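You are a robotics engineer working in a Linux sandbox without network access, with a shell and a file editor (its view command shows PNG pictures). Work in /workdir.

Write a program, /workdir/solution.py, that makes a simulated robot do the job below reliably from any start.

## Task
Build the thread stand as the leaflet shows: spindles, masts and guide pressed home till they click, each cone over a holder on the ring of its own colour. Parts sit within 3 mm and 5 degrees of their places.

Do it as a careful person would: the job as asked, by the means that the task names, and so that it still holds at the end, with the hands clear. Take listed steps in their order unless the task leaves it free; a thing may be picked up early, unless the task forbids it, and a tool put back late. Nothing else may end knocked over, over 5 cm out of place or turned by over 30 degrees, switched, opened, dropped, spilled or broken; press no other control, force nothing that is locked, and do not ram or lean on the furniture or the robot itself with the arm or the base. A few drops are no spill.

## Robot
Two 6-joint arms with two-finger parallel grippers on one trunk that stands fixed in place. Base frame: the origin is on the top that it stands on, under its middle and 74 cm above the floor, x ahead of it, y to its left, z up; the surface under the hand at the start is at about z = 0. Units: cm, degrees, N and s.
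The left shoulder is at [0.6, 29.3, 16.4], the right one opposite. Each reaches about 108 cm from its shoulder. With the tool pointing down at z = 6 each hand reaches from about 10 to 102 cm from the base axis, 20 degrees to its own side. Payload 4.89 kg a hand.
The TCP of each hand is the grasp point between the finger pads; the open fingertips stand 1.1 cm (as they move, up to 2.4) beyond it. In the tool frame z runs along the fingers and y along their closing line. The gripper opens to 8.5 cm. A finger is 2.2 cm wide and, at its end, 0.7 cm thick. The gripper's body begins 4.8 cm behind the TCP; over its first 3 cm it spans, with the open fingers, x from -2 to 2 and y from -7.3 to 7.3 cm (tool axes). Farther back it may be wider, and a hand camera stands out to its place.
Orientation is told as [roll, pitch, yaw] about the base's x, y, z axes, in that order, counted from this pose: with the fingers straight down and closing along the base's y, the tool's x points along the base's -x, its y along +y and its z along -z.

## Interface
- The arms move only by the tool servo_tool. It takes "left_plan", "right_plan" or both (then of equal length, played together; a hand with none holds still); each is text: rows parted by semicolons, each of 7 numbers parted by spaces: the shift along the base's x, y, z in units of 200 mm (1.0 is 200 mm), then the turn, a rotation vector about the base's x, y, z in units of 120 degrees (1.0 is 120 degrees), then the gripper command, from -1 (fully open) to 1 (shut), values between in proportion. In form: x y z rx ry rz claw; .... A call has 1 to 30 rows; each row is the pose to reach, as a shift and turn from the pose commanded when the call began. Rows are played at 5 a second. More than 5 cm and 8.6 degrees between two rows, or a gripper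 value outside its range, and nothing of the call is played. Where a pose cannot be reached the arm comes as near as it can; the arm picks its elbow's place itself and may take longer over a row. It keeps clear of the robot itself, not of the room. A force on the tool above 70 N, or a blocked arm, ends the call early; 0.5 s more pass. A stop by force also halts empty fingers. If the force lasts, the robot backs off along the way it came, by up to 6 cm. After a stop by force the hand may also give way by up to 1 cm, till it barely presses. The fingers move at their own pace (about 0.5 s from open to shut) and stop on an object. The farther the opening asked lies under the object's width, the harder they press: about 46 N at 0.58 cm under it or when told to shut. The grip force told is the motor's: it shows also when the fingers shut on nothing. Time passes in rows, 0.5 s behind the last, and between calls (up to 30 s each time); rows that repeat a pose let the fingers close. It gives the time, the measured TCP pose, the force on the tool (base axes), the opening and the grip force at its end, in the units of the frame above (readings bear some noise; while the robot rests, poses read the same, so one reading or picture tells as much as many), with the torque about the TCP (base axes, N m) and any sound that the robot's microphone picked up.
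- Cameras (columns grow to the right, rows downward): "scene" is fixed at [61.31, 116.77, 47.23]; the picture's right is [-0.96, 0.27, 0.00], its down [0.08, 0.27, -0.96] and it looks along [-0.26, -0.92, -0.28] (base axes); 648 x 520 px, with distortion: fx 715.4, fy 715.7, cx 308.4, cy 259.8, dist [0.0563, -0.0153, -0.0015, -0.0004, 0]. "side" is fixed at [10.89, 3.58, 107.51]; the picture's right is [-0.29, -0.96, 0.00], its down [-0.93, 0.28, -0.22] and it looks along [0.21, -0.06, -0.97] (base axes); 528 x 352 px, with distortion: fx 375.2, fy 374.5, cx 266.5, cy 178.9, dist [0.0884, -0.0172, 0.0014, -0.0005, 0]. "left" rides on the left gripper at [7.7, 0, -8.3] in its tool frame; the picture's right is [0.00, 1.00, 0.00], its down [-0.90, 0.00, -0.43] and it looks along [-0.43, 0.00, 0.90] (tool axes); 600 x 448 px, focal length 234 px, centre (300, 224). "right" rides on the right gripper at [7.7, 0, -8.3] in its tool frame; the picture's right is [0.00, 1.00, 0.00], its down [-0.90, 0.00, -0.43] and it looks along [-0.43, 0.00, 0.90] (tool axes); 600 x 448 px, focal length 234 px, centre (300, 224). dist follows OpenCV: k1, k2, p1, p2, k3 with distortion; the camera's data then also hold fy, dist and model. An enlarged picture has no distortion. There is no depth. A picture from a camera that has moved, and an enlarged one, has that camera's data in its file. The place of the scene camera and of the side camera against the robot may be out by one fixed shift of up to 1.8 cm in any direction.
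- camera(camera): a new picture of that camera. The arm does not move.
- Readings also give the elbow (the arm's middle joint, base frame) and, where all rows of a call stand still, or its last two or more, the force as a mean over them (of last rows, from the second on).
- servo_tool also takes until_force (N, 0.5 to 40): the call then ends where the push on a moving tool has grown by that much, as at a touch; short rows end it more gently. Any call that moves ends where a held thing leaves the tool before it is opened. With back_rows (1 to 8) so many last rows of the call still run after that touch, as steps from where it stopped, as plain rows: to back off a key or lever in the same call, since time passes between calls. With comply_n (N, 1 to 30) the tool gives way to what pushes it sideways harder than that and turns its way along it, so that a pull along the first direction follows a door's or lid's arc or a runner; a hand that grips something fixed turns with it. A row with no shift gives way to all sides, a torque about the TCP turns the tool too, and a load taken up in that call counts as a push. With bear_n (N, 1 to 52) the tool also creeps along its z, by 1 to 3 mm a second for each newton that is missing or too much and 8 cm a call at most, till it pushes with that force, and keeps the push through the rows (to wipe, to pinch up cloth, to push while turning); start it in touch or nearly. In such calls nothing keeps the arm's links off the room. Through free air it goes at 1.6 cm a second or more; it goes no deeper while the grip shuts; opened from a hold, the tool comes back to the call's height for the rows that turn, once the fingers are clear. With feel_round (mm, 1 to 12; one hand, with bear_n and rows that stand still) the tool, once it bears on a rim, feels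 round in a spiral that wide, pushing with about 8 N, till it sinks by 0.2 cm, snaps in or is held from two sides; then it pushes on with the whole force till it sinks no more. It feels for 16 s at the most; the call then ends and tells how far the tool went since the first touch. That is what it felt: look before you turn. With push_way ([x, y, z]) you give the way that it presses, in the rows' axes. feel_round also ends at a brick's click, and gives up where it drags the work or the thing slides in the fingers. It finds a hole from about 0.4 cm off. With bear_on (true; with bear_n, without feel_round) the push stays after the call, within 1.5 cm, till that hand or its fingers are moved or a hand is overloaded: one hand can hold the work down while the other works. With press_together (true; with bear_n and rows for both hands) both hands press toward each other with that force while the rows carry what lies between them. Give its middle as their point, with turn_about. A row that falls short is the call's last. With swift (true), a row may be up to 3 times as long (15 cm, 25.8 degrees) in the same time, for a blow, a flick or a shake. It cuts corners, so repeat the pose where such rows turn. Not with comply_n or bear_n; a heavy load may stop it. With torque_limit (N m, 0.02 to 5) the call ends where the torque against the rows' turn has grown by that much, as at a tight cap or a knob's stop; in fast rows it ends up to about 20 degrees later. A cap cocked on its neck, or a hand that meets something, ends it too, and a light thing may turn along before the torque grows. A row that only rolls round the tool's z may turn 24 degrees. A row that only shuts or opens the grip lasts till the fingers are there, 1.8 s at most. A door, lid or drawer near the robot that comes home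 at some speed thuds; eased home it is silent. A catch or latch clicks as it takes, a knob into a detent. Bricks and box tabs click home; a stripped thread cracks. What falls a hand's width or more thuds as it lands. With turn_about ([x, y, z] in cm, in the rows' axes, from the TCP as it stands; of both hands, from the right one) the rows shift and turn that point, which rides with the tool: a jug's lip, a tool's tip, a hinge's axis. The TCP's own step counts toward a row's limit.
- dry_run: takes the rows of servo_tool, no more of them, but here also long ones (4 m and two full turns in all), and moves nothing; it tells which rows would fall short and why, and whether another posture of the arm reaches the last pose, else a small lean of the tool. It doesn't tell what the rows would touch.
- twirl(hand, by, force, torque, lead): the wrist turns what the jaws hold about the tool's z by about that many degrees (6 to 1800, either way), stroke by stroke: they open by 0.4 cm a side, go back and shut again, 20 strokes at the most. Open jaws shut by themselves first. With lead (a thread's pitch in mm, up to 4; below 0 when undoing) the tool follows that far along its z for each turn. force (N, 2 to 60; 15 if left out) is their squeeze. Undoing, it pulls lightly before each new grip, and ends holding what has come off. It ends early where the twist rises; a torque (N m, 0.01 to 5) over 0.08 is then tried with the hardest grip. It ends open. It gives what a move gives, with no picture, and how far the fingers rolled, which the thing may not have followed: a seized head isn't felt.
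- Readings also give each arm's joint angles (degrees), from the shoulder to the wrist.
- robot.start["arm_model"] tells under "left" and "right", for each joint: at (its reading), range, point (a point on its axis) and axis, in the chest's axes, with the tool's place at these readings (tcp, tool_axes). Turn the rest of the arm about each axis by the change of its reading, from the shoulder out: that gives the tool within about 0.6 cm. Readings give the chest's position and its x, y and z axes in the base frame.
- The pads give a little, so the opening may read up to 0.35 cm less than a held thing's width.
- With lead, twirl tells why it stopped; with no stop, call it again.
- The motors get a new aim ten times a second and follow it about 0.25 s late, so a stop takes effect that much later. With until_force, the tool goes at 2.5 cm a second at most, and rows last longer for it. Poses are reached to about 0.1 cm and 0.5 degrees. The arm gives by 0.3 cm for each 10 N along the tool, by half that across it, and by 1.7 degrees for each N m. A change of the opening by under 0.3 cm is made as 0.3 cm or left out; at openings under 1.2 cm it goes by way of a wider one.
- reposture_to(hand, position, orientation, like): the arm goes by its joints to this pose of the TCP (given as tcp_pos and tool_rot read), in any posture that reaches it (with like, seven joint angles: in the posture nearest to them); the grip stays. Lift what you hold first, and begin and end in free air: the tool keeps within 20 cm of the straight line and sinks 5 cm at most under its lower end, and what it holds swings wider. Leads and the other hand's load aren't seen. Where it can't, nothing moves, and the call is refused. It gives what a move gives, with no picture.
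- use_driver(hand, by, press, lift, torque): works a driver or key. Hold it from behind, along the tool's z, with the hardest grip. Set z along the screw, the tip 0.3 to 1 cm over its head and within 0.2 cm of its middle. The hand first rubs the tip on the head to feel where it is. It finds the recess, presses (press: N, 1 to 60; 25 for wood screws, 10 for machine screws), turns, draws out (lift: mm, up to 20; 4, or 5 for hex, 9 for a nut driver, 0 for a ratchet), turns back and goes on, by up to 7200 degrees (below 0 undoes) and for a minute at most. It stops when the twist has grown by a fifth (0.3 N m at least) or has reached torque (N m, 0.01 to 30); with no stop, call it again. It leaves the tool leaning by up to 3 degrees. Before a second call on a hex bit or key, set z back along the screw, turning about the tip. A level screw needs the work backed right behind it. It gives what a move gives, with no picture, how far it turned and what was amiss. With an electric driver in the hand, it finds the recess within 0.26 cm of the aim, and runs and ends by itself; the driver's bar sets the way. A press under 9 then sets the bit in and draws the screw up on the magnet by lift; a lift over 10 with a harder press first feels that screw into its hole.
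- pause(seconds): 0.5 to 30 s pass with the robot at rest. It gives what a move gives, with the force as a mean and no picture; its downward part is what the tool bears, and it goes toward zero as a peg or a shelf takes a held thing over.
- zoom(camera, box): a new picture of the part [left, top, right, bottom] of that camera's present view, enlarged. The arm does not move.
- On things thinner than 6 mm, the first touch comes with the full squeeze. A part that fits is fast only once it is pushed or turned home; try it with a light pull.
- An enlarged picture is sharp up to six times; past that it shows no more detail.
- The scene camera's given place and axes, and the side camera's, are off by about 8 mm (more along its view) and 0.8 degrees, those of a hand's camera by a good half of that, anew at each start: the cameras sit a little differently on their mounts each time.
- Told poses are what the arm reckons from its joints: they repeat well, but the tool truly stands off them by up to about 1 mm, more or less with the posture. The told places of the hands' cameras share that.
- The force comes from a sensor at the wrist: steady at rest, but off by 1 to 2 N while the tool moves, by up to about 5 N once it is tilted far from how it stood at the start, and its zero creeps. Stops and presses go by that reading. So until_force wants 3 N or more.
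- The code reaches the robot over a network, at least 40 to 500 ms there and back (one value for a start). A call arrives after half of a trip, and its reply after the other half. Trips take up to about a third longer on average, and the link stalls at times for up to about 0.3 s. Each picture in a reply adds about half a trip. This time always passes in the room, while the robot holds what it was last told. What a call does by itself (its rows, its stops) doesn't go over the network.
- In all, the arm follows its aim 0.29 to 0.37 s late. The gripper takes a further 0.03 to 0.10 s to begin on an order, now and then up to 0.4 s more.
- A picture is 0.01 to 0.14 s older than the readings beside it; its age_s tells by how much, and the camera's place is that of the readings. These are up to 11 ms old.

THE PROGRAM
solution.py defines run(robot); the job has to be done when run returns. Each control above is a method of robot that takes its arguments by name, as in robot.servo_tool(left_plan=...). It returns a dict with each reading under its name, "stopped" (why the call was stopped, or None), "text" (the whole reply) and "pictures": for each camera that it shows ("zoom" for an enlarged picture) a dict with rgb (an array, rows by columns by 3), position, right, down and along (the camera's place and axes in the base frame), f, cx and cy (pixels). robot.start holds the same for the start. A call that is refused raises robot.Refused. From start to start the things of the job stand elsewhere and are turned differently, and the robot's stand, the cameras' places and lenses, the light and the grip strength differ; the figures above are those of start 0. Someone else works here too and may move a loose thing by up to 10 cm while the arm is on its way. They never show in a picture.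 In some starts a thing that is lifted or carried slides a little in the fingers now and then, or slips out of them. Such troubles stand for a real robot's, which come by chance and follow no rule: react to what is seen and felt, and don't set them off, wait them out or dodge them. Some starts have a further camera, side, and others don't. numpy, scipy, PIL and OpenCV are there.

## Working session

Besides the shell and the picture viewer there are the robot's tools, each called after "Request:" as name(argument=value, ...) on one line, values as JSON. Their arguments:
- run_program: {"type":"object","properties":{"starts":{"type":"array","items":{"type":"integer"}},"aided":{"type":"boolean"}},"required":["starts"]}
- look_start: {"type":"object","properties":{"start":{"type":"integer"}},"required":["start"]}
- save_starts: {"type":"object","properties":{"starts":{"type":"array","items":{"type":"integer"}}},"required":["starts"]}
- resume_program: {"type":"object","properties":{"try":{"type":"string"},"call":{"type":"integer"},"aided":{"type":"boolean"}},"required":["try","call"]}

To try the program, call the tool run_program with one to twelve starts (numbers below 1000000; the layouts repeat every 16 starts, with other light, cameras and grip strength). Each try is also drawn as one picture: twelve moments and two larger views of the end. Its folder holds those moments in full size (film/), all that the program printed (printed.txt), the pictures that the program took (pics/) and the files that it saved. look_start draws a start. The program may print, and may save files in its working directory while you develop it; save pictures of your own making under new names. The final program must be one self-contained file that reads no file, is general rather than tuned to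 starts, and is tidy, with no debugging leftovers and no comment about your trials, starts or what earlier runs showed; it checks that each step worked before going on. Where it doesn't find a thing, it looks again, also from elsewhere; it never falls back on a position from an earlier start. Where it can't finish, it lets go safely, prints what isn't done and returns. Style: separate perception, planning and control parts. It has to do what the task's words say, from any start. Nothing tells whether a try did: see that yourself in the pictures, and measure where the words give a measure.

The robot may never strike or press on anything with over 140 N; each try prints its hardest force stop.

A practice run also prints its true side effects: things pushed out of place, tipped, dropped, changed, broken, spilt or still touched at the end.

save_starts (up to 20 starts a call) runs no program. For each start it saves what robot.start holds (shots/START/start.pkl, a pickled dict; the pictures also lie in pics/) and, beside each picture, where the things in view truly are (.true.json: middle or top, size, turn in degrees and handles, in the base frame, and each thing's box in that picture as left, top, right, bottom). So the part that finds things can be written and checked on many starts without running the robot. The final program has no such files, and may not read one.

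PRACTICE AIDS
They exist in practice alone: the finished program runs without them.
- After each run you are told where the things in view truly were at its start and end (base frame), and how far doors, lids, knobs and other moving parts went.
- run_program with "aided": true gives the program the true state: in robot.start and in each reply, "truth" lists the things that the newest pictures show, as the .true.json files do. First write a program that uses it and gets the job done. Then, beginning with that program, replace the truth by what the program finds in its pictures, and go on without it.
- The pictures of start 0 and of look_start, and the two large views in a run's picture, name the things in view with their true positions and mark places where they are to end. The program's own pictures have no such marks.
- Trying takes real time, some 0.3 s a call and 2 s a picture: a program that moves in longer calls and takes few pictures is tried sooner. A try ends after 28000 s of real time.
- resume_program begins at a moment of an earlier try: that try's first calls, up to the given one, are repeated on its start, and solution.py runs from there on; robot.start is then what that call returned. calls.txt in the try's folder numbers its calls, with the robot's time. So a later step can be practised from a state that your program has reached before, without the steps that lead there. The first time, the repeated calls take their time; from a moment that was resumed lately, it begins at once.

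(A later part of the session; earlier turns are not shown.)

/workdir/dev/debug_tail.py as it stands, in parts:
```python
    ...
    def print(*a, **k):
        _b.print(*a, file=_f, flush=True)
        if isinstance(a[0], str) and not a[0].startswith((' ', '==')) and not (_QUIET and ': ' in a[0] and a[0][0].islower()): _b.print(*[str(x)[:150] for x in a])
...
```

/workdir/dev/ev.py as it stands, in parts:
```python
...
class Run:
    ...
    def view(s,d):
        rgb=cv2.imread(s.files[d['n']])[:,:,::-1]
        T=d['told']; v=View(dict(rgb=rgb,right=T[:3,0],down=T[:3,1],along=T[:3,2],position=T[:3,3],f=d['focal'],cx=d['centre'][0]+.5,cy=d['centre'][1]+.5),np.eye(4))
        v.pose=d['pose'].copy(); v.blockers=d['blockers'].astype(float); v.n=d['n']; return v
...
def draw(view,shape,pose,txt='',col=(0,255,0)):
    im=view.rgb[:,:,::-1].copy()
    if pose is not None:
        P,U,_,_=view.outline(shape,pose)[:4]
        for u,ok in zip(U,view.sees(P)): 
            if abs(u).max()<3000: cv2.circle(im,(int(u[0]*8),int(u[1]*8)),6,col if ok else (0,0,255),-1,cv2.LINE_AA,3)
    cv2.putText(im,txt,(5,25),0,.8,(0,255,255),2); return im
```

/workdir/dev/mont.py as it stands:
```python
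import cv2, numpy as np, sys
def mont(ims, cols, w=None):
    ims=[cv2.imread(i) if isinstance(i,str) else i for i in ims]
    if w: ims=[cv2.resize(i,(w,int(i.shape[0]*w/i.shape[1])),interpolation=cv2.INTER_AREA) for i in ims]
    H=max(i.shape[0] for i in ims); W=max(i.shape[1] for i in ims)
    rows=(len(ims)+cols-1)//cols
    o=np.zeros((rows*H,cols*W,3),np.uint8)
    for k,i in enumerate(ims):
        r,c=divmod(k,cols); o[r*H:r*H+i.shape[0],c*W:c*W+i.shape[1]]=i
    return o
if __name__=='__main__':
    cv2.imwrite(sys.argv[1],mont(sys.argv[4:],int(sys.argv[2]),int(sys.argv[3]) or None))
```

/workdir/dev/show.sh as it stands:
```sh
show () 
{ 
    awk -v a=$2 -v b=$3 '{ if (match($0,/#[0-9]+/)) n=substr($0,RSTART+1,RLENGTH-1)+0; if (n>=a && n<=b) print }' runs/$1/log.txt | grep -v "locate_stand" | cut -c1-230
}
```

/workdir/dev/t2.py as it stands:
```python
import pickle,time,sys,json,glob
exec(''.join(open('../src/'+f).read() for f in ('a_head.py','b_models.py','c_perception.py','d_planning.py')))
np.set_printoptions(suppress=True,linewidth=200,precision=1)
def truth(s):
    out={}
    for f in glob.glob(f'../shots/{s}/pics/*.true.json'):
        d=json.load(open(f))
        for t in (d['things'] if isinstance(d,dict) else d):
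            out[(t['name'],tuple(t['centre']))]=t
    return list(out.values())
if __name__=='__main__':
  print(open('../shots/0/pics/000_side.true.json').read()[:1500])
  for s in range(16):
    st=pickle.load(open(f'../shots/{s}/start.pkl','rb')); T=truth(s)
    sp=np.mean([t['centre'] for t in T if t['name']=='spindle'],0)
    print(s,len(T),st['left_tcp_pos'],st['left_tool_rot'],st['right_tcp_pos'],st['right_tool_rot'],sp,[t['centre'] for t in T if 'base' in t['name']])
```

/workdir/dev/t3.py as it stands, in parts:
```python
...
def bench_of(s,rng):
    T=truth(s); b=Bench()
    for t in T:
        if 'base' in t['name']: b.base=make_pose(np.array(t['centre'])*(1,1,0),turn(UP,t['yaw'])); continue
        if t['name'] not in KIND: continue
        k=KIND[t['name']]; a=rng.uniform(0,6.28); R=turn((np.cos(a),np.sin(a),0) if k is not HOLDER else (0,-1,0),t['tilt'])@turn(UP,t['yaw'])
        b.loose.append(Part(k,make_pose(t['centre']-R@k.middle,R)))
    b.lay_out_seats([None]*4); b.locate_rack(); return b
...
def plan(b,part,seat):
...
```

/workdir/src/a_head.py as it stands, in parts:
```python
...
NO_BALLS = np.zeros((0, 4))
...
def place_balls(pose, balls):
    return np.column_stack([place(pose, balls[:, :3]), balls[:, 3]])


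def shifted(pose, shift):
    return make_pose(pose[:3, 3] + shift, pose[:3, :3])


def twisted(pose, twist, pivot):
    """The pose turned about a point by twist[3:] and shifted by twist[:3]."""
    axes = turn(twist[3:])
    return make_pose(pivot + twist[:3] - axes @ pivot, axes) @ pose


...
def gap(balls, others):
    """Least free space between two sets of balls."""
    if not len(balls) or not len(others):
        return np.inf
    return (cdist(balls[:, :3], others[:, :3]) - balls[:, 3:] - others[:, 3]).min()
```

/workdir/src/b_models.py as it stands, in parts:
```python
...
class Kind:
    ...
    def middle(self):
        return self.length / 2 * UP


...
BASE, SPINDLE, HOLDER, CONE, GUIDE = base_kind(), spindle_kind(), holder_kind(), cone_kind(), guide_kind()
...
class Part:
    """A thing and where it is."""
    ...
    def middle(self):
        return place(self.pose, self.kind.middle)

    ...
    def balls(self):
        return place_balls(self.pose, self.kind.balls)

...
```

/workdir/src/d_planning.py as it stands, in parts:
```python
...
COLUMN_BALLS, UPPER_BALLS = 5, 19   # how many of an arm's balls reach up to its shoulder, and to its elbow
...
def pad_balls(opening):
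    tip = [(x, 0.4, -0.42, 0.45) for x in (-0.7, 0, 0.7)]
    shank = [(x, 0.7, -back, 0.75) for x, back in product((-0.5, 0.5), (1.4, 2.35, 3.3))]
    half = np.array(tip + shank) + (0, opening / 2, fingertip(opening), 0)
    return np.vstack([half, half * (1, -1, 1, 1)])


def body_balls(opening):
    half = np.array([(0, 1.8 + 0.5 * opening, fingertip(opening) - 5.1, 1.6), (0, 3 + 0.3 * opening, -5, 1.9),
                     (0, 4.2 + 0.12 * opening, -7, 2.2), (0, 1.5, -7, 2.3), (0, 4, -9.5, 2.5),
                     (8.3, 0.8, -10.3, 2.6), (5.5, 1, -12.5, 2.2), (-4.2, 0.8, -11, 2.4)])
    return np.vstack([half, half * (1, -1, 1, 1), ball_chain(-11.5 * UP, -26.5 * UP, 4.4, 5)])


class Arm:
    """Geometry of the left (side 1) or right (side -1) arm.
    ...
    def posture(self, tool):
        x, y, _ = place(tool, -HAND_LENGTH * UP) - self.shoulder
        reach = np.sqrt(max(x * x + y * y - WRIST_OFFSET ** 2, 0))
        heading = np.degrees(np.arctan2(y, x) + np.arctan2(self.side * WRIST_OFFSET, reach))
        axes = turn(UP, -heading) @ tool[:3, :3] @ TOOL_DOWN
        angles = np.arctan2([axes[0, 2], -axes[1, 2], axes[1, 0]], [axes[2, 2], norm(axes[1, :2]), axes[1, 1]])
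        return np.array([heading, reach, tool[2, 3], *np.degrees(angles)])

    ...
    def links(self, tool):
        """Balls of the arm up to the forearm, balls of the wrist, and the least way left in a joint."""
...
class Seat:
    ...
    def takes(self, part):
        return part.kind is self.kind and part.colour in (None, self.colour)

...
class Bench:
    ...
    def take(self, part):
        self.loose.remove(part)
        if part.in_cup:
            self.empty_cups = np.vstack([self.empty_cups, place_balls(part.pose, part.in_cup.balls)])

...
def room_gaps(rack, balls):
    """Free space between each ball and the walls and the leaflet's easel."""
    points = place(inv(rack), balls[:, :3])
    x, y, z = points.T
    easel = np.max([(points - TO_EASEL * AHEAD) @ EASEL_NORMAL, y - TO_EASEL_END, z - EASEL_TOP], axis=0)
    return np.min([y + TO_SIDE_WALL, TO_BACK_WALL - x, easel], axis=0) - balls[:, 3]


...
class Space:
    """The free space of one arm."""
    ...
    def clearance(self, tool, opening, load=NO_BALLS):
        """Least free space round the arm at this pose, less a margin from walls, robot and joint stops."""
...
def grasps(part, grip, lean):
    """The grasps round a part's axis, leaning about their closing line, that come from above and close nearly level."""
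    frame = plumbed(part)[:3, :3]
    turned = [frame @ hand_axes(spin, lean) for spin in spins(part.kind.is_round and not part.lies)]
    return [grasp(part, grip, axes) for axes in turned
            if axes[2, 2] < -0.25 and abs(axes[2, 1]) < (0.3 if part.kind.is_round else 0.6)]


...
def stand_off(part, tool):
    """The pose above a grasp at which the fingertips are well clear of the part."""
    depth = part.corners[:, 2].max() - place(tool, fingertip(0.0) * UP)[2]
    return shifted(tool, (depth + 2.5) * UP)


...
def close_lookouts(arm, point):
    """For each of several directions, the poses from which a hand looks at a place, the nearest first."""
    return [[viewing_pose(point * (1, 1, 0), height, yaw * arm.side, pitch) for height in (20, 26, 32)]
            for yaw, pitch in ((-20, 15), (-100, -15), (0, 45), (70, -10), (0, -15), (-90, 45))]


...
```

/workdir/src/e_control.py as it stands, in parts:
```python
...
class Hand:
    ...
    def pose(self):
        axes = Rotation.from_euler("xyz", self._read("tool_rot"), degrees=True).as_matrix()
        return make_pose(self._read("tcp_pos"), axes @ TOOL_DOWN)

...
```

```bash
cd /workdir && source dev/show.sh; show 017_start64 109 200; cat dev/ev.py
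```

```text
== spindle on the yellow ring  (#109 t=169 real=235)
  #113 confirm spindle sup [0.89] moved [-0.02  0.06  0.06 -0.04  0.05 -1.63] [ 34.53 -44.43   4.86] tilt 0.2 ERR [ 0.03 -0.03 -0.04] true tilt 0 cpu 0.0
    #115 right {'until_force': 6}  [34.49, -44.43, 7.92] F [0.5, -0.8, -1.0] op 2.83 
  #116 confirm spindle sup [0.87 0.85] moved [ 0.01 -0.    0.01 -0.03 -0.03 -2.01] [ 34.54 -44.43   4.87] tilt 0.2 ERR [ 0.04 -0.03 -0.03] true tilt 0 cpu 0.1
  #116 grip right (4.8, 2.0, '') posture [-32.73  25.19   7.92  -0.2   -0.09   2.23] in hand [-0.03  0.03  2.35] [ 0. -0. -1.]
    #118 right {'until_force': 25}  [34.52, -44.43, 10.48] F [0.7, -0.4, -1.8] op 0.81 
    #119 right {} stop [34.55, -44.43, 19.75] F [0.8, -0.9, -1.0] op 0.0 {'stopped in row 4 (right hand)': 'the held thing left the tool; the commanded pose is now the measured one'}
spindle on the yellow ring: it has slipped from the fingers
  #125 recognise spindle/1 at [ 34.83 -34.17   0.77] sup 0.28 
  #126 recognise spindle/1 at [ 24.39 -49.     0.77] sup 0.30 
  #127 recognise spindle/1 at [ 46.32 -48.79   0.77] sup 0.14 
  #128 recognise spindle/0 at [ 34.4 -31.2   2. ] sup 0.28 
  #129 recognise spindle/0 at [ 34.8 -44.6   2. ] sup 0.29 
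  #130 recognise spindle/3 at [ 34.4  -31.24   2.08] sup 0.00 
  #131 recognise spindle/3 at [ 34.8  -44.6    2.08] sup 0.21 
  #133 recognise spindle/1 at [ 53.63 -22.06   0.77] sup 0.34 
  #134 recognise spindle/1 at [ 26.31 -13.64   1.67] sup 0.20 
  #135 recognise spindle/1 at [ 53.63 -24.57   0.77] sup 0.34 
  #136 recognise spindle/1 at [ 50.28 -65.28   0.77] sup 0.20 
  #137 recognise spindle/1 at [ 32.79 -11.01   1.67] sup 0.31 
  #138 recognise spindle/1 at [30.56 -6.97  1.67] sup 0.18 
  #139 recognise spindle/0 at [ 34.6 -24.8   2. ] sup 0.27 
  #140 recognise spindle/0 at [ 44.6 -30.    2. ] sup 0.20 
  #141 recognise spindle/0 at [ 51.4 -22.6   2. ] sup 0.04 
  #142 recognise spindle/3 at [ 34.6  -24.85   2.08] sup 0.18 
  #143 recognise spindle/3 at [ 44.57 -30.04   2.08] sup 0.04 
  #144 recognise spindle/3 at [ 31.02 -11.61   2.18] sup 0.01 
  #145 recognise spindle/3 at [ 27.24 -10.61   2.18] sup 0.02 
  #146 recognise spindle/3 at [ 51.35 -22.66   2.08] sup 0.00 
  #150 recognise spindle/1 at [ 46.45 -27.86   0.77] sup 0.19 
  #151 recognise spindle/1 at [ 22.08 -36.69   0.77] sup 0.30 
  #152 recognise spindle/1 at [ 21.24 -32.27   0.77] sup 0.36 
  #153 recognise spindle/0 at [ 20.2 -39.4   2. ] sup 0.08 
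  #154 recognise spindle/0 at [ 34.6 -44.4   2. ] sup 0.26 
  #155 recognise spindle/0 at [ 34.6 -25.    2. ] sup 0.22 
  #156 recognise spindle/3 at [ 20.25 -39.46   2.08] sup 0.24 
  #157 recognise spindle/3 at [ 34.61 -44.45   2.08] sup 0.18 
  #158 recognise spindle/3 at [ 34.61 -25.11   2.08] sup 0.19 
  #160 recognise spindle/1 at [ 20.99 -11.35   1.67] sup 0.25 
  #161 recognise spindle/1 at [60.53 17.1   0.77] sup 0.31 
  #162 recognise spindle/1 at [51.5  13.95  0.77] sup 0.25 
  #163 recognise spindle/1 at [ 15.56 -63.58   0.77] sup 0.69 [ 15.9  -62.66   1.91] tilt 94.3 ERR [1.4  0.14 1.51] true tilt 90
  #164 recognise spindle/1 at [53.6   9.12  0.77] sup 0.26 
  #165 recognise spindle/1 at [ 29.22 -13.57   0.77] sup 0.22 
  #166 recognise spindle/1 at [35.17 -5.47  1.67] sup 0.46 [36.58 -8.8   3.24] tilt 113.4 ERR [16.38 -1.8  -2.26] true tilt 0
  #167 recognise spindle/1 at [26.05  4.46  1.67] sup 0.26 
  #168 recognise spindle/0 at [30.6 36.2  2. ] sup 0.11 
  #169 recognise spindle/0 at [14.4 29.2  2. ] sup 0.09 
  #170 recognise spindle/0 at [27.4 38.4  2. ] sup 0.17 
  #171 recognise spindle/3 at [28.26  3.54  2.18] sup 0.03 
  #172 recognise spindle/3 at [22.7  -7.78  2.18] sup 0.02 
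  #173 recognise spindle/3 at [30.62 35.9   2.08] sup 0.12 
  #174 recognise spindle/3 at [14.47 28.92  2.08] sup 0.12 
  #175 recognise spindle/3 at [27.43 38.09  2.08] sup 0.14 
  #176 recognise spindle/3 at [18.73 -8.97  2.18] sup 0.11 
  #179 recognise spindle/1 at [36.58 -8.8   3.24] sup 0.25 
  #179 triangulate spindle sup [0.57 0.08] [36.58 -8.94  3.3 ] tilt 113.5 ERR [16.38 -1.94 -2.2 ] true tilt 0
  #183 recognise spindle/1 at [ 32.08 -64.94   0.77] sup 0.20 
  #184 recognise spindle/1 at [ 34.39 -64.94   0.77] sup 0.18 
  #185 recognise spindle/1 at [ 39.84 -64.94   0.77] sup 0.16 
  #186 recognise spindle/0 at [ 34.6 -44.4   2. ] sup 0.30 
  #187 recognise spindle/3 at [ 34.59 -44.36   2.08] sup 0.18 
  #189 recognise spindle/1 at [  5.22 -64.94   0.77] sup 0.17 
  #190 recognise spindle/1 at [ 14.45 -62.42   0.77] sup 0.57 [ 14.77 -62.42   0.7 ] tilt 89.6 ERR [0.27 0.38 0.3 ] true tilt 90
  #191 recognise spindle/1 at [ 16.55 -65.78   0.77] sup 0.34 
  #192 recognise spindle/1 at [ 53.9  -65.36   0.77] sup 0.26 
  #193 recognise spindle/0 at [ 51.4 -24.2   2. ] sup 0.04 
  #194 recognise spindle/0 at [ 34.4 -31.2   2. ] sup 0.00 
  #195 recognise spindle/0 at [ 34.4 -44.4   2. ] sup 0.28 
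  #196 recognise spindle/3 at [ 51.34 -24.22   2.08] sup 0.05 
  #197 recognise spindle/3 at [ 34.39 -31.2    2.08] sup 0.20 
  #198 recognise spindle/3 at [ 34.39 -44.36   2.08] sup 0.00 
import pickle,time,sys,json,glob,os
exec(''.join(open(f).read() for f in sorted(glob.glob('/workdir/src/[a-f]_*.py'))))
from mont import mont
np.set_printoptions(suppress=True,linewidth=200,precision=2)
KN={k.name:k for k in (BASE,)+LEAFLET_ORDER}
NAMES = {'spindle':'spindle','cone holder':'cone holder','cone':'thread cone','thick mast':'thick mast','thin mast':'thin mast','guide':'thread guide','base':'thread stand base'}
class Run:
    def __init__(s,n,st='*'):
        s.dir=glob.glob('/workdir/runs/%03d_start%s'%(int(n),st))[0]; s.ev=pickle.load(open(s.dir+'/ev.pkl','rb'))
        fs=sorted((f for f in glob.glob(s.dir+'/pics/*.png') if '/000_' not in f),key=lambda f:int(f.split('/')[-1].split('_')[0]))
        s.files=dict(zip([e[1] for e in s.ev if e[0]=='call' and e[2] in('camera','zoom')],fs))
    def view(s,d):
        rgb=cv2.imread(s.files[d['n']])[:,:,::-1]
        T=d['told']; v=View(dict(rgb=rgb,right=T[:3,0],down=T[:3,1],along=T[:3,2],position=T[:3,3],f=d['focal'],cx=d['centre'][0]+.5,cy=d['centre'][1]+.5),np.eye(4))
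        v.pose=d['pose'].copy(); v.blockers=d['blockers'].astype(float); v.n=d['n']; return v
    def of(s,tag): return [e for e in s.ev if e[0]==tag]
def draw(view,shape,pose,txt='',col=(0,255,0)):
    im=view.rgb[:,:,::-1].copy()
    if pose is not None:
        P,U,_,_=view.outline(shape,pose)[:4]
        for u,ok in zip(U,view.sees(P)): 
            if abs(u).max()<3000: cv2.circle(im,(int(u[0]*8),int(u[1]*8)),6,col if ok else (0,0,255),-1,cv2.LINE_AA,3)
    cv2.putText(im,txt,(5,25),0,.8,(0,255,255),2); return im
```

View /workdir/runs/017_start64/film.png

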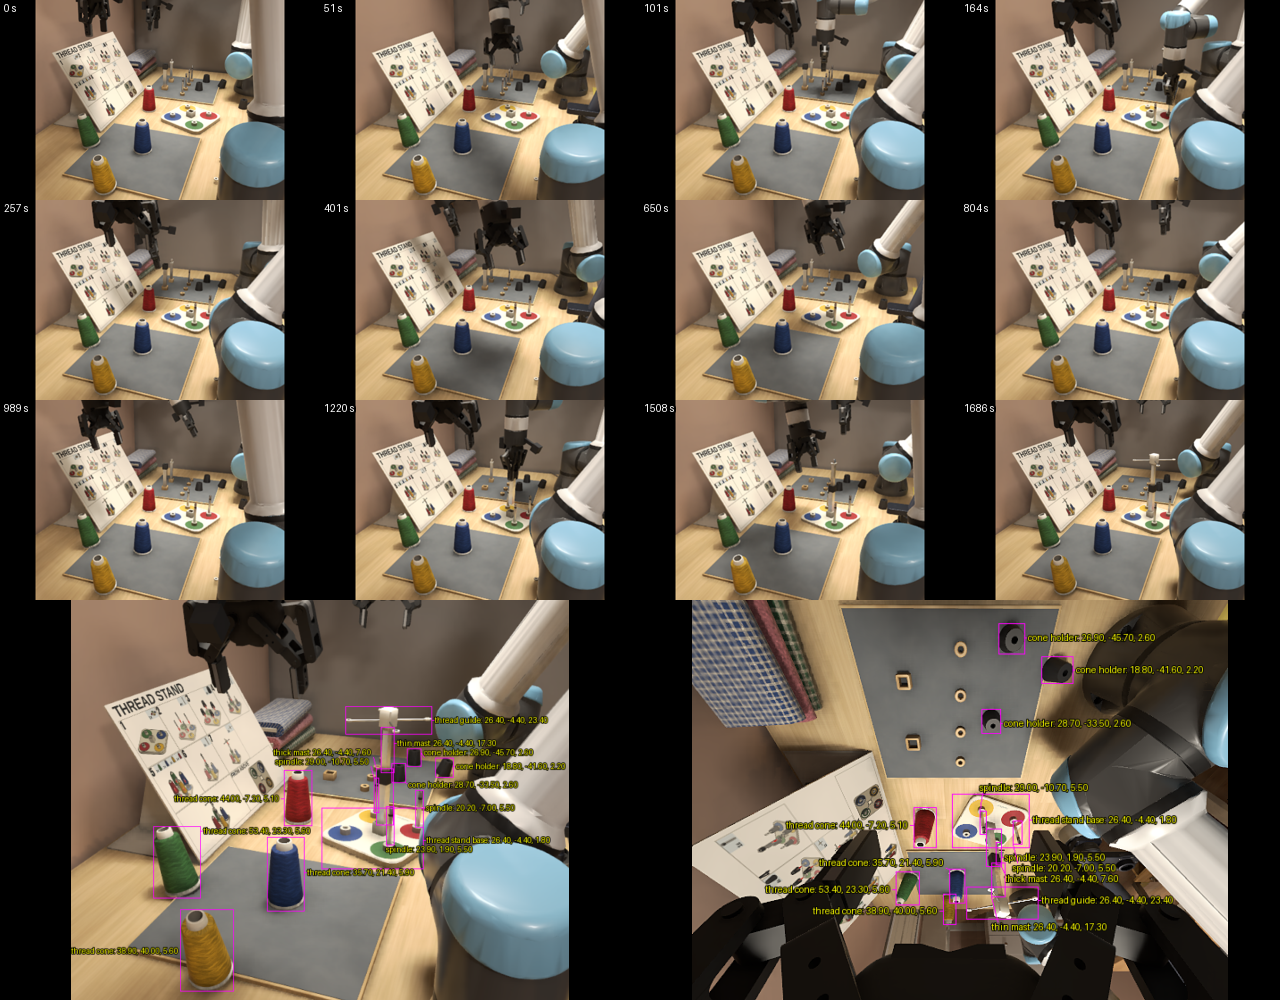

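```bash
cd /workdir && source dev/show.sh; show 017_start64 120 930 | grep -n "ERR\|triang" | cut -c1-200 | head -60; cat dev/t6.py
```

```text
34:  #163 recognise spindle/1 at [ 15.56 -63.58   0.77] sup 0.69 [ 15.9  -62.66   1.91] tilt 94.3 ERR [1.4  0.14 1.51] true tilt 90
37:  #166 recognise spindle/1 at [35.17 -5.47  1.67] sup 0.46 [36.58 -8.8   3.24] tilt 113.4 ERR [16.38 -1.8  -2.26] true tilt 0
49:  #179 triangulate spindle sup [0.57 0.08] [36.58 -8.94  3.3 ] tilt 113.5 ERR [16.38 -1.94 -2.2 ] true tilt 0
56:  #190 recognise spindle/1 at [ 14.45 -62.42   0.77] sup 0.57 [ 14.77 -62.42   0.7 ] tilt 89.6 ERR [0.27 0.38 0.3 ] true tilt 90
126:  #271 recognise spindle/1 at [ 14.54 -62.6    0.77] sup 0.80 [ 14.53 -62.32   0.86] tilt 89.2 ERR [0.03 0.48 0.46] true tilt 90
199:  #359 recognise spindle/1 at [ 14.64 -62.43   0.77] sup 0.54 [ 14.75 -62.41   0.94] tilt 87.9 ERR [0.25 0.39 0.54] true tilt 90
209:  #370 recognise spindle/1 at [ 15.06 -63.05   0.77] sup 0.57 [ 14.75 -62.4    0.99] tilt 87.6 ERR [0.25 0.4  0.59] true tilt 90
215:  #376 recognise spindle/1 at [28.37 -6.91  1.67] sup 0.42 [28.38 -7.65  2.5 ] tilt 102.1 ERR [ 8.18 -0.65 -3.  ] true tilt 0
304:  #480 recognise spindle/1 at [ 14.48 -62.52   0.77] sup 0.83 [ 14.55 -62.25   0.83] tilt 89.5 ERR [0.05 0.55 0.43] true tilt 90
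329:  #516 confirm spindle sup [0.89] moved [ 0.03  0.    0.   -0.   -0.05 -1.66] [ 34.56 -37.84   4.85] tilt 0.2 ERR [ 0.06 -0.04 -0.05] true tilt 0 cpu 0.1
331:  #519 confirm spindle sup [0.87 0.82] moved [ 0.01  0.01 -0.03  0.    0.04 -3.21] [ 34.57 -37.83   4.82] tilt 0.1 ERR [ 0.07 -0.03 -0.08] true tilt 0 cpu 0.1
334:  #527 measure_held spindle sup [0.71 0.5 ] moved [-0.12 -0.02  0.04  0.18  0.13  0.14] [ 29.01 -10.74   9.81] tilt 0.1 ERR [ 0.01 -0.04 -0.09] true tilt 0 cpu 0.3
417:  #626 recognise spindle/1 at [ 14.6  -62.51   0.77] sup 0.84 [ 14.55 -62.46   0.79] tilt 89.2 ERR [0.05 0.34 0.39] true tilt 90
451:  #668 recognise spindle/1 at [ 14.75 -62.81   0.77] sup 0.78 [ 14.53 -62.34   0.82] tilt 89.2 ERR [0.03 0.46 0.42] true tilt 90
531:  #763 recognise spindle/1 at [ 15.06 -63.05   0.77] sup 0.48 [ 15.04 -62.24   1.23] tilt 95.5 ERR [0.54 0.56 0.83] true tilt 90
541:  #774 recognise spindle/1 at [ 14.64 -62.64   0.77] sup 0.51 [ 14.75 -62.4    0.93] tilt 87.9 ERR [0.25 0.4  0.53] true tilt 90
610:  #855 recognise spindle/1 at [41.88 43.43  0.77] sup 0.41 [42.4  42.51  0.93] tilt 90.1 ERR [18.5  40.61 -4.57] true tilt 0
626:  #873 triangulate spindle sup [0.28 0.14] [42.24 42.38  0.71] tilt 90.4 ERR [18.34 40.48 -4.79] true tilt 0
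640:  #891 recognise spindle/1 at [ 14.48 -62.52   0.77] sup 0.83 [ 14.52 -62.18   0.84] tilt 89.4 ERR [0.02 0.62 0.44] true tilt 90
668:  #928 confirm thick mast sup [0.77] moved [ 0.02  0.02  0.16  0.03 -0.82 -0.15] [ 44.01 -29.02   7.06] tilt 0.9 ERR [ 0.01 -0.02  0.06] true tilt 0 dyaw -0.2 cpu 0.1
from t3 import *
TILT={SPINDLE:90,HOLDER:98,CONE:95,THICK_MAST:89,THIN_MAST:89}
def case(seed):
    rng=np.random.default_rng(seed)
    s=rng.integers(16); b=bench_of(s,rng); k=rng.integers(14)
    for p in b.loose: p.in_cup=p.kind.at_first.in_cup
    b.loose=[b.loose[i] for i in rng.permutation(len(b.loose))]
    for seat in b.seats[:k+1]:
        part=next(p for p in b.loose if seat.takes(p)); b.take(part); seat.filled=True
    seat.filled=False; K=seat.kind; src=part.middle; dst=b.seated(seat).middle
    while 1:
        R=turn(UP,rng.uniform(0,360))@turn(LEFT,TILT[K]); p=(src+(dst-src)*np.clip(rng.uniform(-.5,1.3),0,1)+rng.normal(0,6,3))*(1,1,0)
        q=place(inv(b.rack),p); mat=(-15.5<q[0]<18.5 and (-17<q[1]<15 or 41<q[1]<75))
        z=-(K.shape.corners@R[2]).min()+max(1.4*(b.off_plate(p)<0),.8*mat)
        part=Part(K,make_pose((p-R@K.middle)*(1,1,0)+z*UP,R))
        if gap(part.balls,np.vstack([b.balls(),POST]))>-.3 and room_gaps(b.rack,part.balls).min()>0 and norm(abs(p[:2])-(6,42))>11: break
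    b.loose.append(part); return s,b,part,seat
if __name__=='__main__':
    seeds=range(int(sys.argv[1]),int(sys.argv[2])) if len(sys.argv)>2 else [int(l.split()[0]) for l in open('none.txt') if l[0].isdigit()][int(sys.argv[1])::2]
    res=Counter()
    for seed in seeds:
        s,b,part,seat=case(seed); t0=time.time(); c,t,a,r,g=plan(b,part,seat)
        o='none' if t is None else 'direct' if r else 'nospot' if r is None else 'askew' if g.askew else 'regrasp'; res[part.kind.name,o]+=1
        if o in('none','nospot') or time.time()-t0>12: print(seed,o,s,part.kind.name,part.middle,part.pose[:3,2],'plate %.1f gap %.1f room %.1f col %.1f'%(b.off_plate(part.middle),gap(part.balls,b.balls(part)),room_gaps(b.rack,part.balls).min(),norm(abs(part.middle[:2])-(6,42))),'t %.1f'%(time.time()-t0),flush=True)
    print(sorted(res.items()))
```

```bash
cd /workdir && source dev/show.sh; echo 68;  show 017_start68 147 1006 | grep  "ERR\|triang\|grip\|: " | cut -c1-200 | tail -22; echo 71; show 017_start71 160 1366 | grep  "ERR\|triang\|grip\|: " | cut -c1-200 | head -30
```

```text
68
  #573 recognise spindle/1 at [50.56 38.26  0.77] sup 0.47 [50.61 38.7   1.61] tilt 78.9 ERR [ 5.71 34.8  -3.89] true tilt 0
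  #579 recognise spindle/1 at [50.36 38.26  0.77] sup 0.46 [50.61 38.68  1.76] tilt 79.6 ERR [ 5.71 34.78 -3.74] true tilt 0
  #593 triangulate spindle sup [0.5  0.14] [50.63 38.7   1.6 ] tilt 79.0 ERR [ 5.73 34.8  -3.9 ] true tilt 0
  #596 triangulate spindle sup [0.39 0.14] [50.64 38.65  1.88] tilt 78.3 ERR [ 5.74 34.75 -3.62] true tilt 0
  #609 recognise spindle/1 at [ 44.45 -30.67   0.77] sup 0.40 [ 44.46 -30.76   1.16] tilt 89.7 ERR [ 2.16 -3.06 -3.74] true tilt 0
  #627 triangulate spindle sup [0.46 0.12] [ 44.4  -30.65   1.15] tilt 91.7 ERR [ 2.1  -2.95 -3.75] true tilt 0
spindle on the yellow ring: it has not been found
  #671 recognise spindle/1 at [66.39 39.37  0.77] sup 0.45 [66.86 38.79  0.97] tilt 86.1 ERR [21.96 34.89 -4.53] true tilt 0
  #690 triangulate spindle sup [0.47 0.03] [66.8  38.57  1.08] tilt 86.0 ERR [21.9  34.67 -4.42] true tilt 0
  #714 recognise spindle/1 at [ 37.7  -42.83   0.77] sup 0.46 [ 38.2  -44.87   0.85] tilt 88.9 ERR [ -4.1  -17.17  -4.05] true tilt 0
  #729 triangulate spindle sup [0.44 0.1 ] [ 38.22 -44.8    0.89] tilt 89.8 ERR [ -4.08 -17.1   -4.01] true tilt 0
  #957 recognise spindle/0 at [ 40.8 -26.4   2. ] sup 0.70 [ 42.14 -27.58   4.93] tilt 1.9 ERR [-0.16  0.12  0.03] true tilt 0
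  #983 recognise spindle/0 at [ 42.06 -27.5    1.64] sup 0.87 [ 42.22 -27.58   4.72] tilt 0.7 ERR [-0.08  0.12 -0.18] true tilt 0
  #983 triangulate spindle sup [0.73 0.85] [ 42.22 -27.63   4.82] tilt 0.0 ERR [-0.08  0.07 -0.08] true tilt 0
  #989 confirm spindle sup [0.66] moved [-0.03 -0.12  0.06 -0.27  0.22 -0.21] [ 42.2  -27.73   4.88] tilt 0.3 ERR [-0.1  -0.03 -0.02] true tilt 0 cpu 0.3
    #991 right {'until_force': 6}  [42.18, -27.72, 7.9] F [-0.1, -0.4, 0.9] op 2.77 
  #992 confirm spindle sup [0.68 0.62] moved [ 0.07  0.14 -0.08  0.77 -0.41 -0.62] [ 42.24 -27.64   4.81] tilt 0.5 ERR [-0.06  0.06 -0.09] true tilt 0 cpu 0.4
  #992 grip right (4.8, 2.0, '') posture [ 1.48 36.61  7.9   0.18 -0.14 64.42] in hand [-0.1  -0.03  2.39] [ 0.01  0.   -1.  ]
    #994 right {'until_force': 25}  [42.17, -27.73, 10.43] F [0.1, -0.2, -0.1] op 0.79 
  #1000 measure_held spindle sup [0.75 0.62] moved [-0.05  0.03  0.01 -0.06  0.25  0.37] [45.72 -5.68  9.62] tilt 0.3 ERR [ 0.02  0.02 -0.08] true tilt 0 cpu 0.5
    #1003 right {'until_force': 5} stop [45.63, -5.74, 8.63] F [-0.2, 0.2, 1.3] op 0.79 
    #1004 right {'until_force': 12} stop [45.63, -5.72, 8.52] F [0.5, -0.1, -1.8] op 0.79 {'heard': 'snap'}
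71
    #161 right {'until_force': 25}  [38.9, -25.78, 17.05] F [-0.7, -0.4, -0.4] op 2.84 
  #227 recognise spindle/1 at [ 48.48 -12.16   0.77] sup 0.50 [ 48.1  -12.3    1.49] tilt 83.4 ERR [ 9.1  13.5  -3.41] true tilt 0
  #248 triangulate spindle sup [0.51 0.1 ] [ 48.11 -12.3    1.48] tilt 82.7 ERR [ 9.11 13.5  -3.42] true tilt 0
  #252 recognise spindle/1 at [ 42.14 -25.79   0.77] sup 0.40 [ 42.4  -25.79   1.3 ] tilt 87.4 ERR [ 3.4   0.01 -3.6 ] true tilt 0
  #263 recognise spindle/1 at [ 42.14 -25.79   0.77] sup 0.43 [ 42.36 -25.77   1.36] tilt 87.3 ERR [ 3.36  0.03 -3.54] true tilt 0
  #281 triangulate spindle sup [0.47 0.09] [ 41.75 -25.76   2.16] tilt 84.9 ERR [ 2.75  0.04 -2.74] true tilt 0
  #284 triangulate spindle sup [0.44 0.14] [ 42.38 -25.76   1.34] tilt 87.4 ERR [ 3.38  0.04 -3.56] true tilt 0
  #359 recognise spindle/1 at [18.99 -7.12  1.67] sup 0.44 [19.29 -7.5   2.58] tilt 84.7 ERR [-1.11 -4.   -2.92] true tilt 0
  #375 triangulate spindle sup [0.06 0.4 ] [ 19.63 -10.18   2.59] tilt 82.1 ERR [-0.77 -6.68 -2.91] true tilt 0
  #448 recognise spindle/0 at [ 29.4 -21.2   2. ] sup 0.48 [ 29.47 -21.26   4.88] tilt 0.3 ERR [-9.53  4.54 -0.02] true tilt 0
  #474 triangulate spindle sup [0.37 0.67] [ 29.39 -21.3    4.81] tilt 1.1 ERR [-9.61  4.5  -0.09] true tilt 0
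  #480 confirm spindle sup [0.18] moved [ 0.08  0.1   0.12  2.95 -0.87  0.83] [ 29.41 -21.41   4.92] tilt 3.8 ERR [-9.59  4.39  0.02] true tilt 0 cpu 0.2
spindle on the yellow ring: it is no longer where it was seen
  #520 recognise spindle/1 at [ 40.17 -23.75   0.77] sup 0.44 [ 39.94 -23.96   2.44] tilt 109.5 ERR [ 0.94  1.84 -2.46] true tilt 0
  #554 triangulate spindle sup [0.49 0.09] [ 39.93 -23.97   2.47] tilt 109.5 ERR [ 0.93  1.83 -2.43] true tilt 0
  #568 recognise spindle/1 at [ 28.39 -55.38   0.77] sup 0.41 [ 27.78 -54.76   0.86] tilt 89.3 ERR [-11.22 -28.96  -4.04] true tilt 0
  #594 recognise spindle/0 at [ 29.4 -27.6   2. ] sup 0.40 [ 29.57 -27.65   4.87] tilt 4.5 ERR [-9.43 -1.85 -0.03] true tilt 0
  #617 triangulate spindle sup [0.39 0.21] [ 29.56 -27.58   4.95] tilt 4.6 ERR [-9.44 -1.78  0.05] true tilt 0
  #664 recognise spindle/1 at [18.99 -7.12  1.67] sup 0.44 [19.29 -7.53  2.62] tilt 84.9 ERR [-1.11 -4.03 -2.88] true tilt 0
  #682 triangulate spindle sup [0.09 0.4 ] [ 19.73 -10.09   3.62] tilt 83.2 ERR [-0.67 -6.59 -1.88] true tilt 0
spindle on the yellow ring: it has not been found
  #953 recognise spindle/1 at [61.6  45.27  0.77] sup 0.42 [62.2  44.48  1.5 ] tilt 99.7 ERR [41.4  38.38 -4.  ] true tilt 0
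  #955 recognise spindle/1 at [62.42 39.9   0.77] sup 0.58 [62.6  41.    0.95] tilt 92.4 ERR [41.8  34.9  -4.55] true tilt 0
  #957 recognise spindle/1 at [64.69 46.92  0.77] sup 0.46 [63.39 41.05  2.18] tilt 113.2 ERR [42.59 34.95 -3.32] true tilt 0
  #974 triangulate spindle sup [0.54 0.  ] [62.63 41.11  0.88] tilt 92.7 ERR [41.83 35.01 -4.62] true tilt 0
  #977 triangulate spindle sup [0.39 0.  ] [63.06 40.87  1.84] tilt 113.2 ERR [42.26 34.77 -3.66] true tilt 0
  #999 recognise spindle/1 at [ 16.65 -33.39   0.77] sup 0.42 [ 15.83 -33.6    1.03] tilt 92.4 ERR [-23.17  -7.8   -3.87] true tilt 0
  #1000 recognise spindle/1 at [ 47.59 -53.61   0.77] sup 0.48 [ 48.72 -52.03   1.02] tilt 89.2 ERR [  9.72 -26.23  -3.88] true tilt 0
  #1019 triangulate spindle sup [0.49 0.  ] [ 48.78 -52.44   0.85] tilt 89.8 ERR [  9.78 -26.64  -4.05] true tilt 0
  #1023 triangulate spindle sup [0.46 0.11] [ 15.78 -33.82   0.93] tilt 92.0 ERR [-23.22  -8.02  -3.97] true tilt 0
```

```bash
cd /workdir/dev && cat t3.py; cat > t11.py <<'E'
from t3 import *
r=Run(17,64)
e=[e for e in r.of('rec') if e[3]['n']==271][0]
rng=np.random.default_rng(0); b=bench_of(0,rng)
for seat in b.seats[:3]:
    part=min((p for p in b.loose if seat.takes(p)),key=lambda p:p.middle[1]); b.take(part); seat.filled=True
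seat.filled=False
part=Part(SPINDLE,shifted(e[5][0],(0,-.45,-.45))); b.loose.append(part)
print(part.middle,part.pose[:3,2],room_gaps(b.rack,part.balls).min())
c,t,a,rr,g=plan(b,part,seat); print(c,rr,g,t is not None and a.posture(t))
sp=Space(Arm(-1),b.balls(),NO_BALLS,b.rack)
print([[round(sp.clearance(p,8.5),1) for p in ps] for ps in close_lookouts(sp.arm,part.middle)])
ims=[draw(r.view(x[3]),SPINDLE.shape,x[5][0],str(x[3]['n'])) for x in r.of('rec') if x[3]['n'] in (163,190,271,626)]
cv2.imwrite('/tmp/a.png',np.vstack([np.hstack(ims[:2]),np.hstack(ims[2:])]))
E
python3 t11.py
```

```text
from t2 import *
KIND={'spindle':SPINDLE,'cone holder':HOLDER,'thread cone':CONE,'thick mast':THICK_MAST,'thin mast':THIN_MAST,'thread guide':GUIDE}
def bench_of(s,rng):
    T=truth(s); b=Bench()
    for t in T:
        if 'base' in t['name']: b.base=make_pose(np.array(t['centre'])*(1,1,0),turn(UP,t['yaw'])); continue
        if t['name'] not in KIND: continue
        k=KIND[t['name']]; a=rng.uniform(0,6.28); R=turn((np.cos(a),np.sin(a),0) if k is not HOLDER else (0,-1,0),t['tilt'])@turn(UP,t['yaw'])
        b.loose.append(Part(k,make_pose(t['centre']-R@k.middle,R)))
    b.lay_out_seats([None]*4); b.locate_rack(); return b
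ARMS=[Arm(1),Arm(-1)]
def plan(b,part,seat):
    park={a:next(p for p in watch_poses(a,b.base) if Space(a,b.balls(),NO_BALLS,b.rack).clearance(p,8.5)>0) for a in ARMS}
    best=(np.inf,None,None,ARMS[0],None)
    for f,a in product((grasp_options,askew_options),sorted(ARMS,key=lambda a:-a.side*part.middle[1])):
        if f is askew_options and best[2] and not best[2].askew: break
        o=ARMS[a is ARMS[0]]
        sp=Space(a,b.balls(part),o.balls(park[o],8.5),b.rack); r=best_grasp(sp,park[a],part,f(sp,part,b.seated(seat),best[0]),[])
        if r: best=(*r,a,sp)
    c,t,g,a,sp=best
    if t is None: return c,t,a,None,g
    ih=inv(t)@part.pose; K=part.kind
    r=any(sp.route(shifted(t,LIFT*UP),over_seat(K,x),(g.width,)*2,place_balls(ih,K.balls)) for _,x in seatings(sp,b.seated(seat),ih,g.gape))
    if g.askew or not r: r=0 if any(sp.route(shifted(t,LIFT*UP),shifted(x,LIFT*UP),(g.width,)*2,place_balls(ih,K.balls)) for x in put_down_poses(sp,replace(part,pose=ih),g.gape)) else None
    return c,t,a,r,g
if __name__=='__main__':
  for s in map(int,sys.argv[1:]) if sys.argv[1:] else range(16):
    rng=np.random.default_rng(s); b=bench_of(s,rng); t0=time.time()
    for seat in b.seats:
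        part=next(p for p in b.loose if seat.takes(p)); c,t,a,r,g=plan(b,part,seat)
        if not r or c>35 or g is not part.kind.grips[0]: print(s,g,'FAIL' if not r else '',part.kind.name,part.middle,'side',a.side,'cost %.0f'%c,t is not None and a.posture(t))
        b.loose.remove(part); seat.filled=True
    print(s,'time %.0f'%(time.time()-t0),end='; ')Traceback (most recent call last):
  File "/workdir/dev/t11.py", line 2, in <module>
    r=Run(17,64)
      ^^^
NameError: name 'Run' is not defined
```

View /tmp/a.png

```text
The path /tmp/a.png does not exist. Please provide a valid path.
```

```bash
cd /workdir/dev && cat t2.py | head -20; sed -i '1a exec(open("ev.py").read().split("\\n",2)[2].replace("from mont import mont","import pickle,glob"))' t11.py && python3 t11.py
```

```text
import pickle,time,sys,json,glob
exec(''.join(open('../src/'+f).read() for f in ('a_head.py','b_models.py','c_perception.py','d_planning.py')))
np.set_printoptions(suppress=True,linewidth=200,precision=1)
def truth(s):
    out={}
    for f in glob.glob(f'../shots/{s}/pics/*.true.json'):
        d=json.load(open(f))
        for t in (d['things'] if isinstance(d,dict) else d):
            out[(t['name'],tuple(t['centre']))]=t
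    return list(out.values())
if __name__=='__main__':
  print(open('../shots/0/pics/000_side.true.json').read()[:1500])
  for s in range(16):
    st=pickle.load(open(f'../shots/{s}/start.pkl','rb')); T=truth(s)
    sp=np.mean([t['centre'] for t in T if t['name']=='spindle'],0)
    print(s,len(T),st['left_tcp_pos'],st['left_tool_rot'],st['right_tcp_pos'],st['right_tool_rot'],sp,[t['centre'] for t in T if 'base' in t['name']])
[ 14.53 -62.77   0.41] [-0.6   0.8   0.01] 0.2179512840185509
inf None None False
[[np.float64(-2.4), np.float64(-2.5), np.float64(-2.5)], [np.float64(-16.6), np.float64(-20.3), np.float64(-23.9)], [np.float64(-6.7), np.float64(-7.5), np.float64(-8.2)], [np.float64(-22.8), np.float64(-12.6), np.float64(-11.6)], [np.float64(-5.3), np.float64(-9.0), np.float64(-11.7)], [np.float64(-19.5), np.float64(-5.0), np.float64(-5.5)]]
```

View /tmp/a.png

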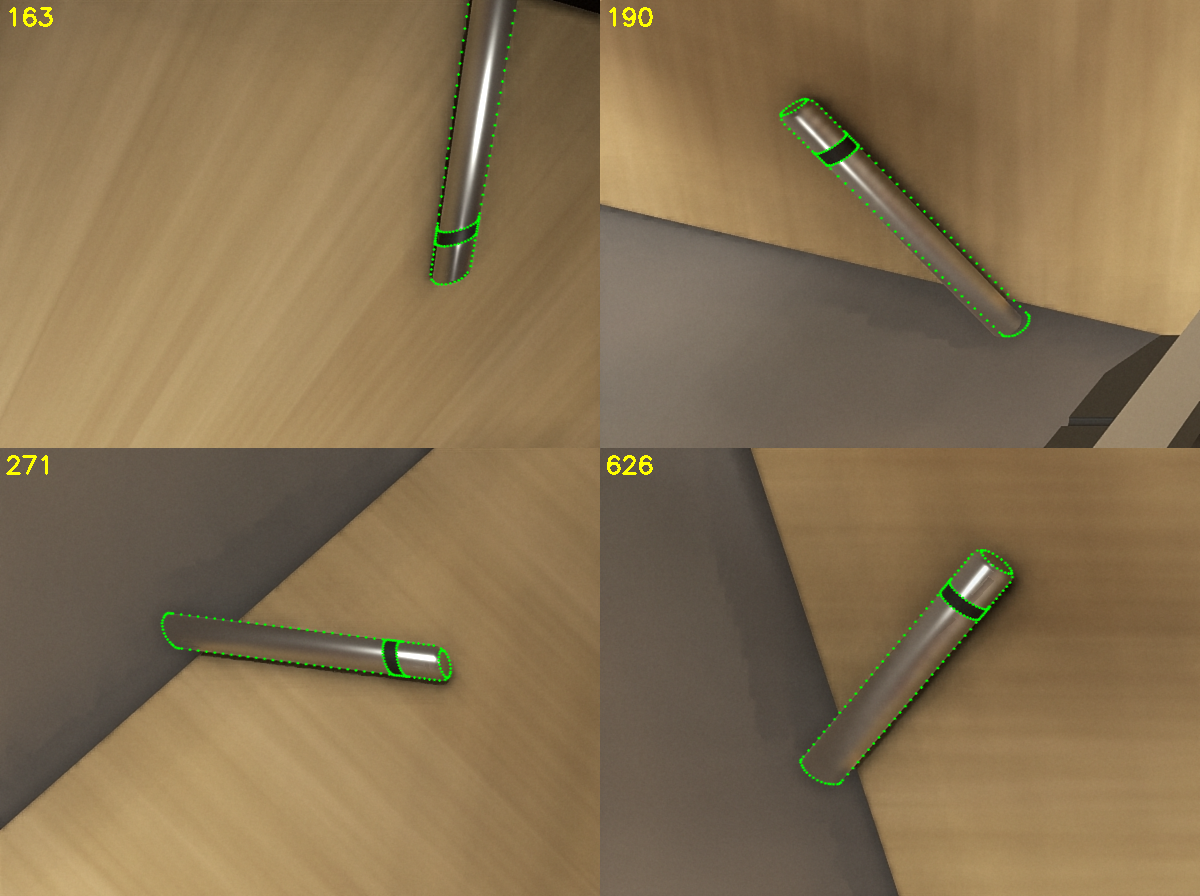

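```bash
cd /workdir/dev && sed -i '/^print(\[\[round/,$d' t11.py && cat >> t11.py <<'E'
def parts(self, tool, opening):
    arm, wrist, leeway = self.arm.links(tool)
    body = place_balls(tool, body_balls(opening)); hand = np.vstack([body, place_balls(tool, pad_balls(opening))]); whole = np.vstack([arm, wrist, hand])
    return np.array([gap(hand, arm) - 2.7, gap(wrist, arm[:UPPER_BALLS]) - 3.7, leeway/2, room_gaps(self.rack, whole).min() - 0.7, gap(np.vstack([arm[COLUMN_BALLS:], wrist]), self.things) - 1.8, gap(hand,self.things)])
res=[]
for g in SPINDLE.grips[1:3]:
  for lean in range(-165,166,5):
    for t in grasps(part,g,lean):
      for bank in (-20,-10,0,10,20):
        tt=twisted(t,np.append(np.zeros(3),bank*part.pose[:3,2]),part.middle)
        p=np.minimum(parts(sp,tt,g.gape),parts(sp,stand_off(part,tt),g.gape)); res.append((p.min(),g.height,lean,bank,p,sp.arm.posture(tt)))
for x in sorted(res,key=lambda x:-x[0])[:14]: print(*x)
for x in sorted([x for x in res if x[3]==0],key=lambda x:-x[0])[:8]: print(*x)
E
python3 t11.py
```

```text
[ 14.53 -62.77   0.41] [-0.6   0.8   0.01] 0.2179512840185509
inf None None False
-0.5389791101126065 6.2 105 20 [ 0.48 -0.54  0.6  -0.36  3.92  0.23] [-78.1   21.33   2.63   6.76 -24.46  20.94]
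-1.0497160846320581 6.2 110 20 [ 1.5   1.67  2.16 -1.05  3.97  0.24] [-76.58  23.51   2.65  12.69 -25.84  17.07]
-1.392303860903592 4.8 100 20 [ 0.95 -1.39 -0.02 -0.78  3.91  0.23] [-78.39  20.7    2.56   1.59 -22.6   23.27]
-1.4816083651742018 4.8 105 20 [ 1.92  0.89  1.6  -1.48  3.97  0.22] [-76.61  22.95   2.61   7.43 -24.28  19.32]
-1.7116303264726864 6.2 105 10 [ 0.74  0.11  1.14 -1.71  3.75  0.23] [-88.19  21.14   2.73   7.62 -17.08  32.63]
-2.009785232086246 6.2 100 10 [-0.29 -2.01 -0.34 -0.93  3.77  0.22] [-91.37  18.79   2.69   2.46 -14.5   37.08]
-2.0509927364194223 4.8 100 10 [ 1.09 -0.69  0.57 -2.05  3.75  0.23] [-88.91  20.49   2.67   3.09 -14.38  34.54]
-2.1702023918908164 4.8 110 20 [ 2.53  3.05  3.18 -2.17  4.03  0.25] [-75.31  25.1    2.63  13.29 -25.55  15.69]
-2.3867048212491895 6.2 90 -10 [-0.9  -1.95 -0.18 -2.39  5.28  0.21] [-119.53   16.99    2.54    9.5     3.25   66.56]
-2.412169475567758 6.2 115 20 [ 2.45  3.64  3.68 -2.41  4.02  0.23] [-75.49  25.59   2.66  18.59 -26.86  13.5 ]
-2.429141244713591 6.2 95 0 [-0.71 -2.43 -0.55 -1.6   4.27  0.24] [-105.99   17.22    2.66    3.52   -4.63   52.68]
-2.7172992129117457 4.8 95 0 [ 0.49 -1.32  0.2  -2.72  4.09  0.23] [-102.53   18.91    2.64    3.8    -4.41   49.22]
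-2.797787639837008 4.8 85 -10 [-1.27 -2.8  -0.76 -2.52  5.56  0.21] [-122.47   15.95    2.58    7.88    7.44   69.31]
-2.8000690066084797 6.2 100 20 [-0.5  -2.8  -1.    0.34  3.86  0.22] [-80.16  19.03   2.58   0.85 -22.64  25.2 ]
-2.429141244713591 6.2 95 0 [-0.71 -2.43 -0.55 -1.6   4.27  0.24] [-105.99   17.22    2.66    3.52   -4.63   52.68]
-2.7172992129117457 4.8 95 0 [ 0.49 -1.32  0.2  -2.72  4.09  0.23] [-102.53   18.91    2.64    3.8    -4.41   49.22]
-2.826926975102978 6.2 100 0 [ 0.4  -0.53  0.77 -2.83  4.03  0.22] [-101.24   19.59    2.72    7.28   -8.03   47.56]
-3.280422090588951 4.8 90 0 [-0.65 -3.28 -1.16 -2.06  4.37  0.21] [-107.6    16.49    2.55    0.48   -0.67   54.43]
-3.9474132823617367 4.8 100 0 [ 1.61  0.69  1.6  -3.95  3.92  0.23] [-98.38  21.22   2.7    7.67  -7.66  44.7 ]
-4.205058636738107 6.2 90 0 [-1.88 -4.21 -1.77 -0.94  4.66  0.21] [-111.89   14.72    2.57    0.42   -0.7    58.72]
-4.4155680980190395 6.2 -90 0 [-0.24 -4.21 -1.77 -4.42  4.66  0.21] [-111.89   14.72    2.57    0.42   -0.7  -121.28]
-4.490979685687598 6.2 105 0 [ 1.45  1.41  2.11 -4.49  3.89  0.23] [-97.35  21.85   2.77  11.49 -10.95  43.07]
```

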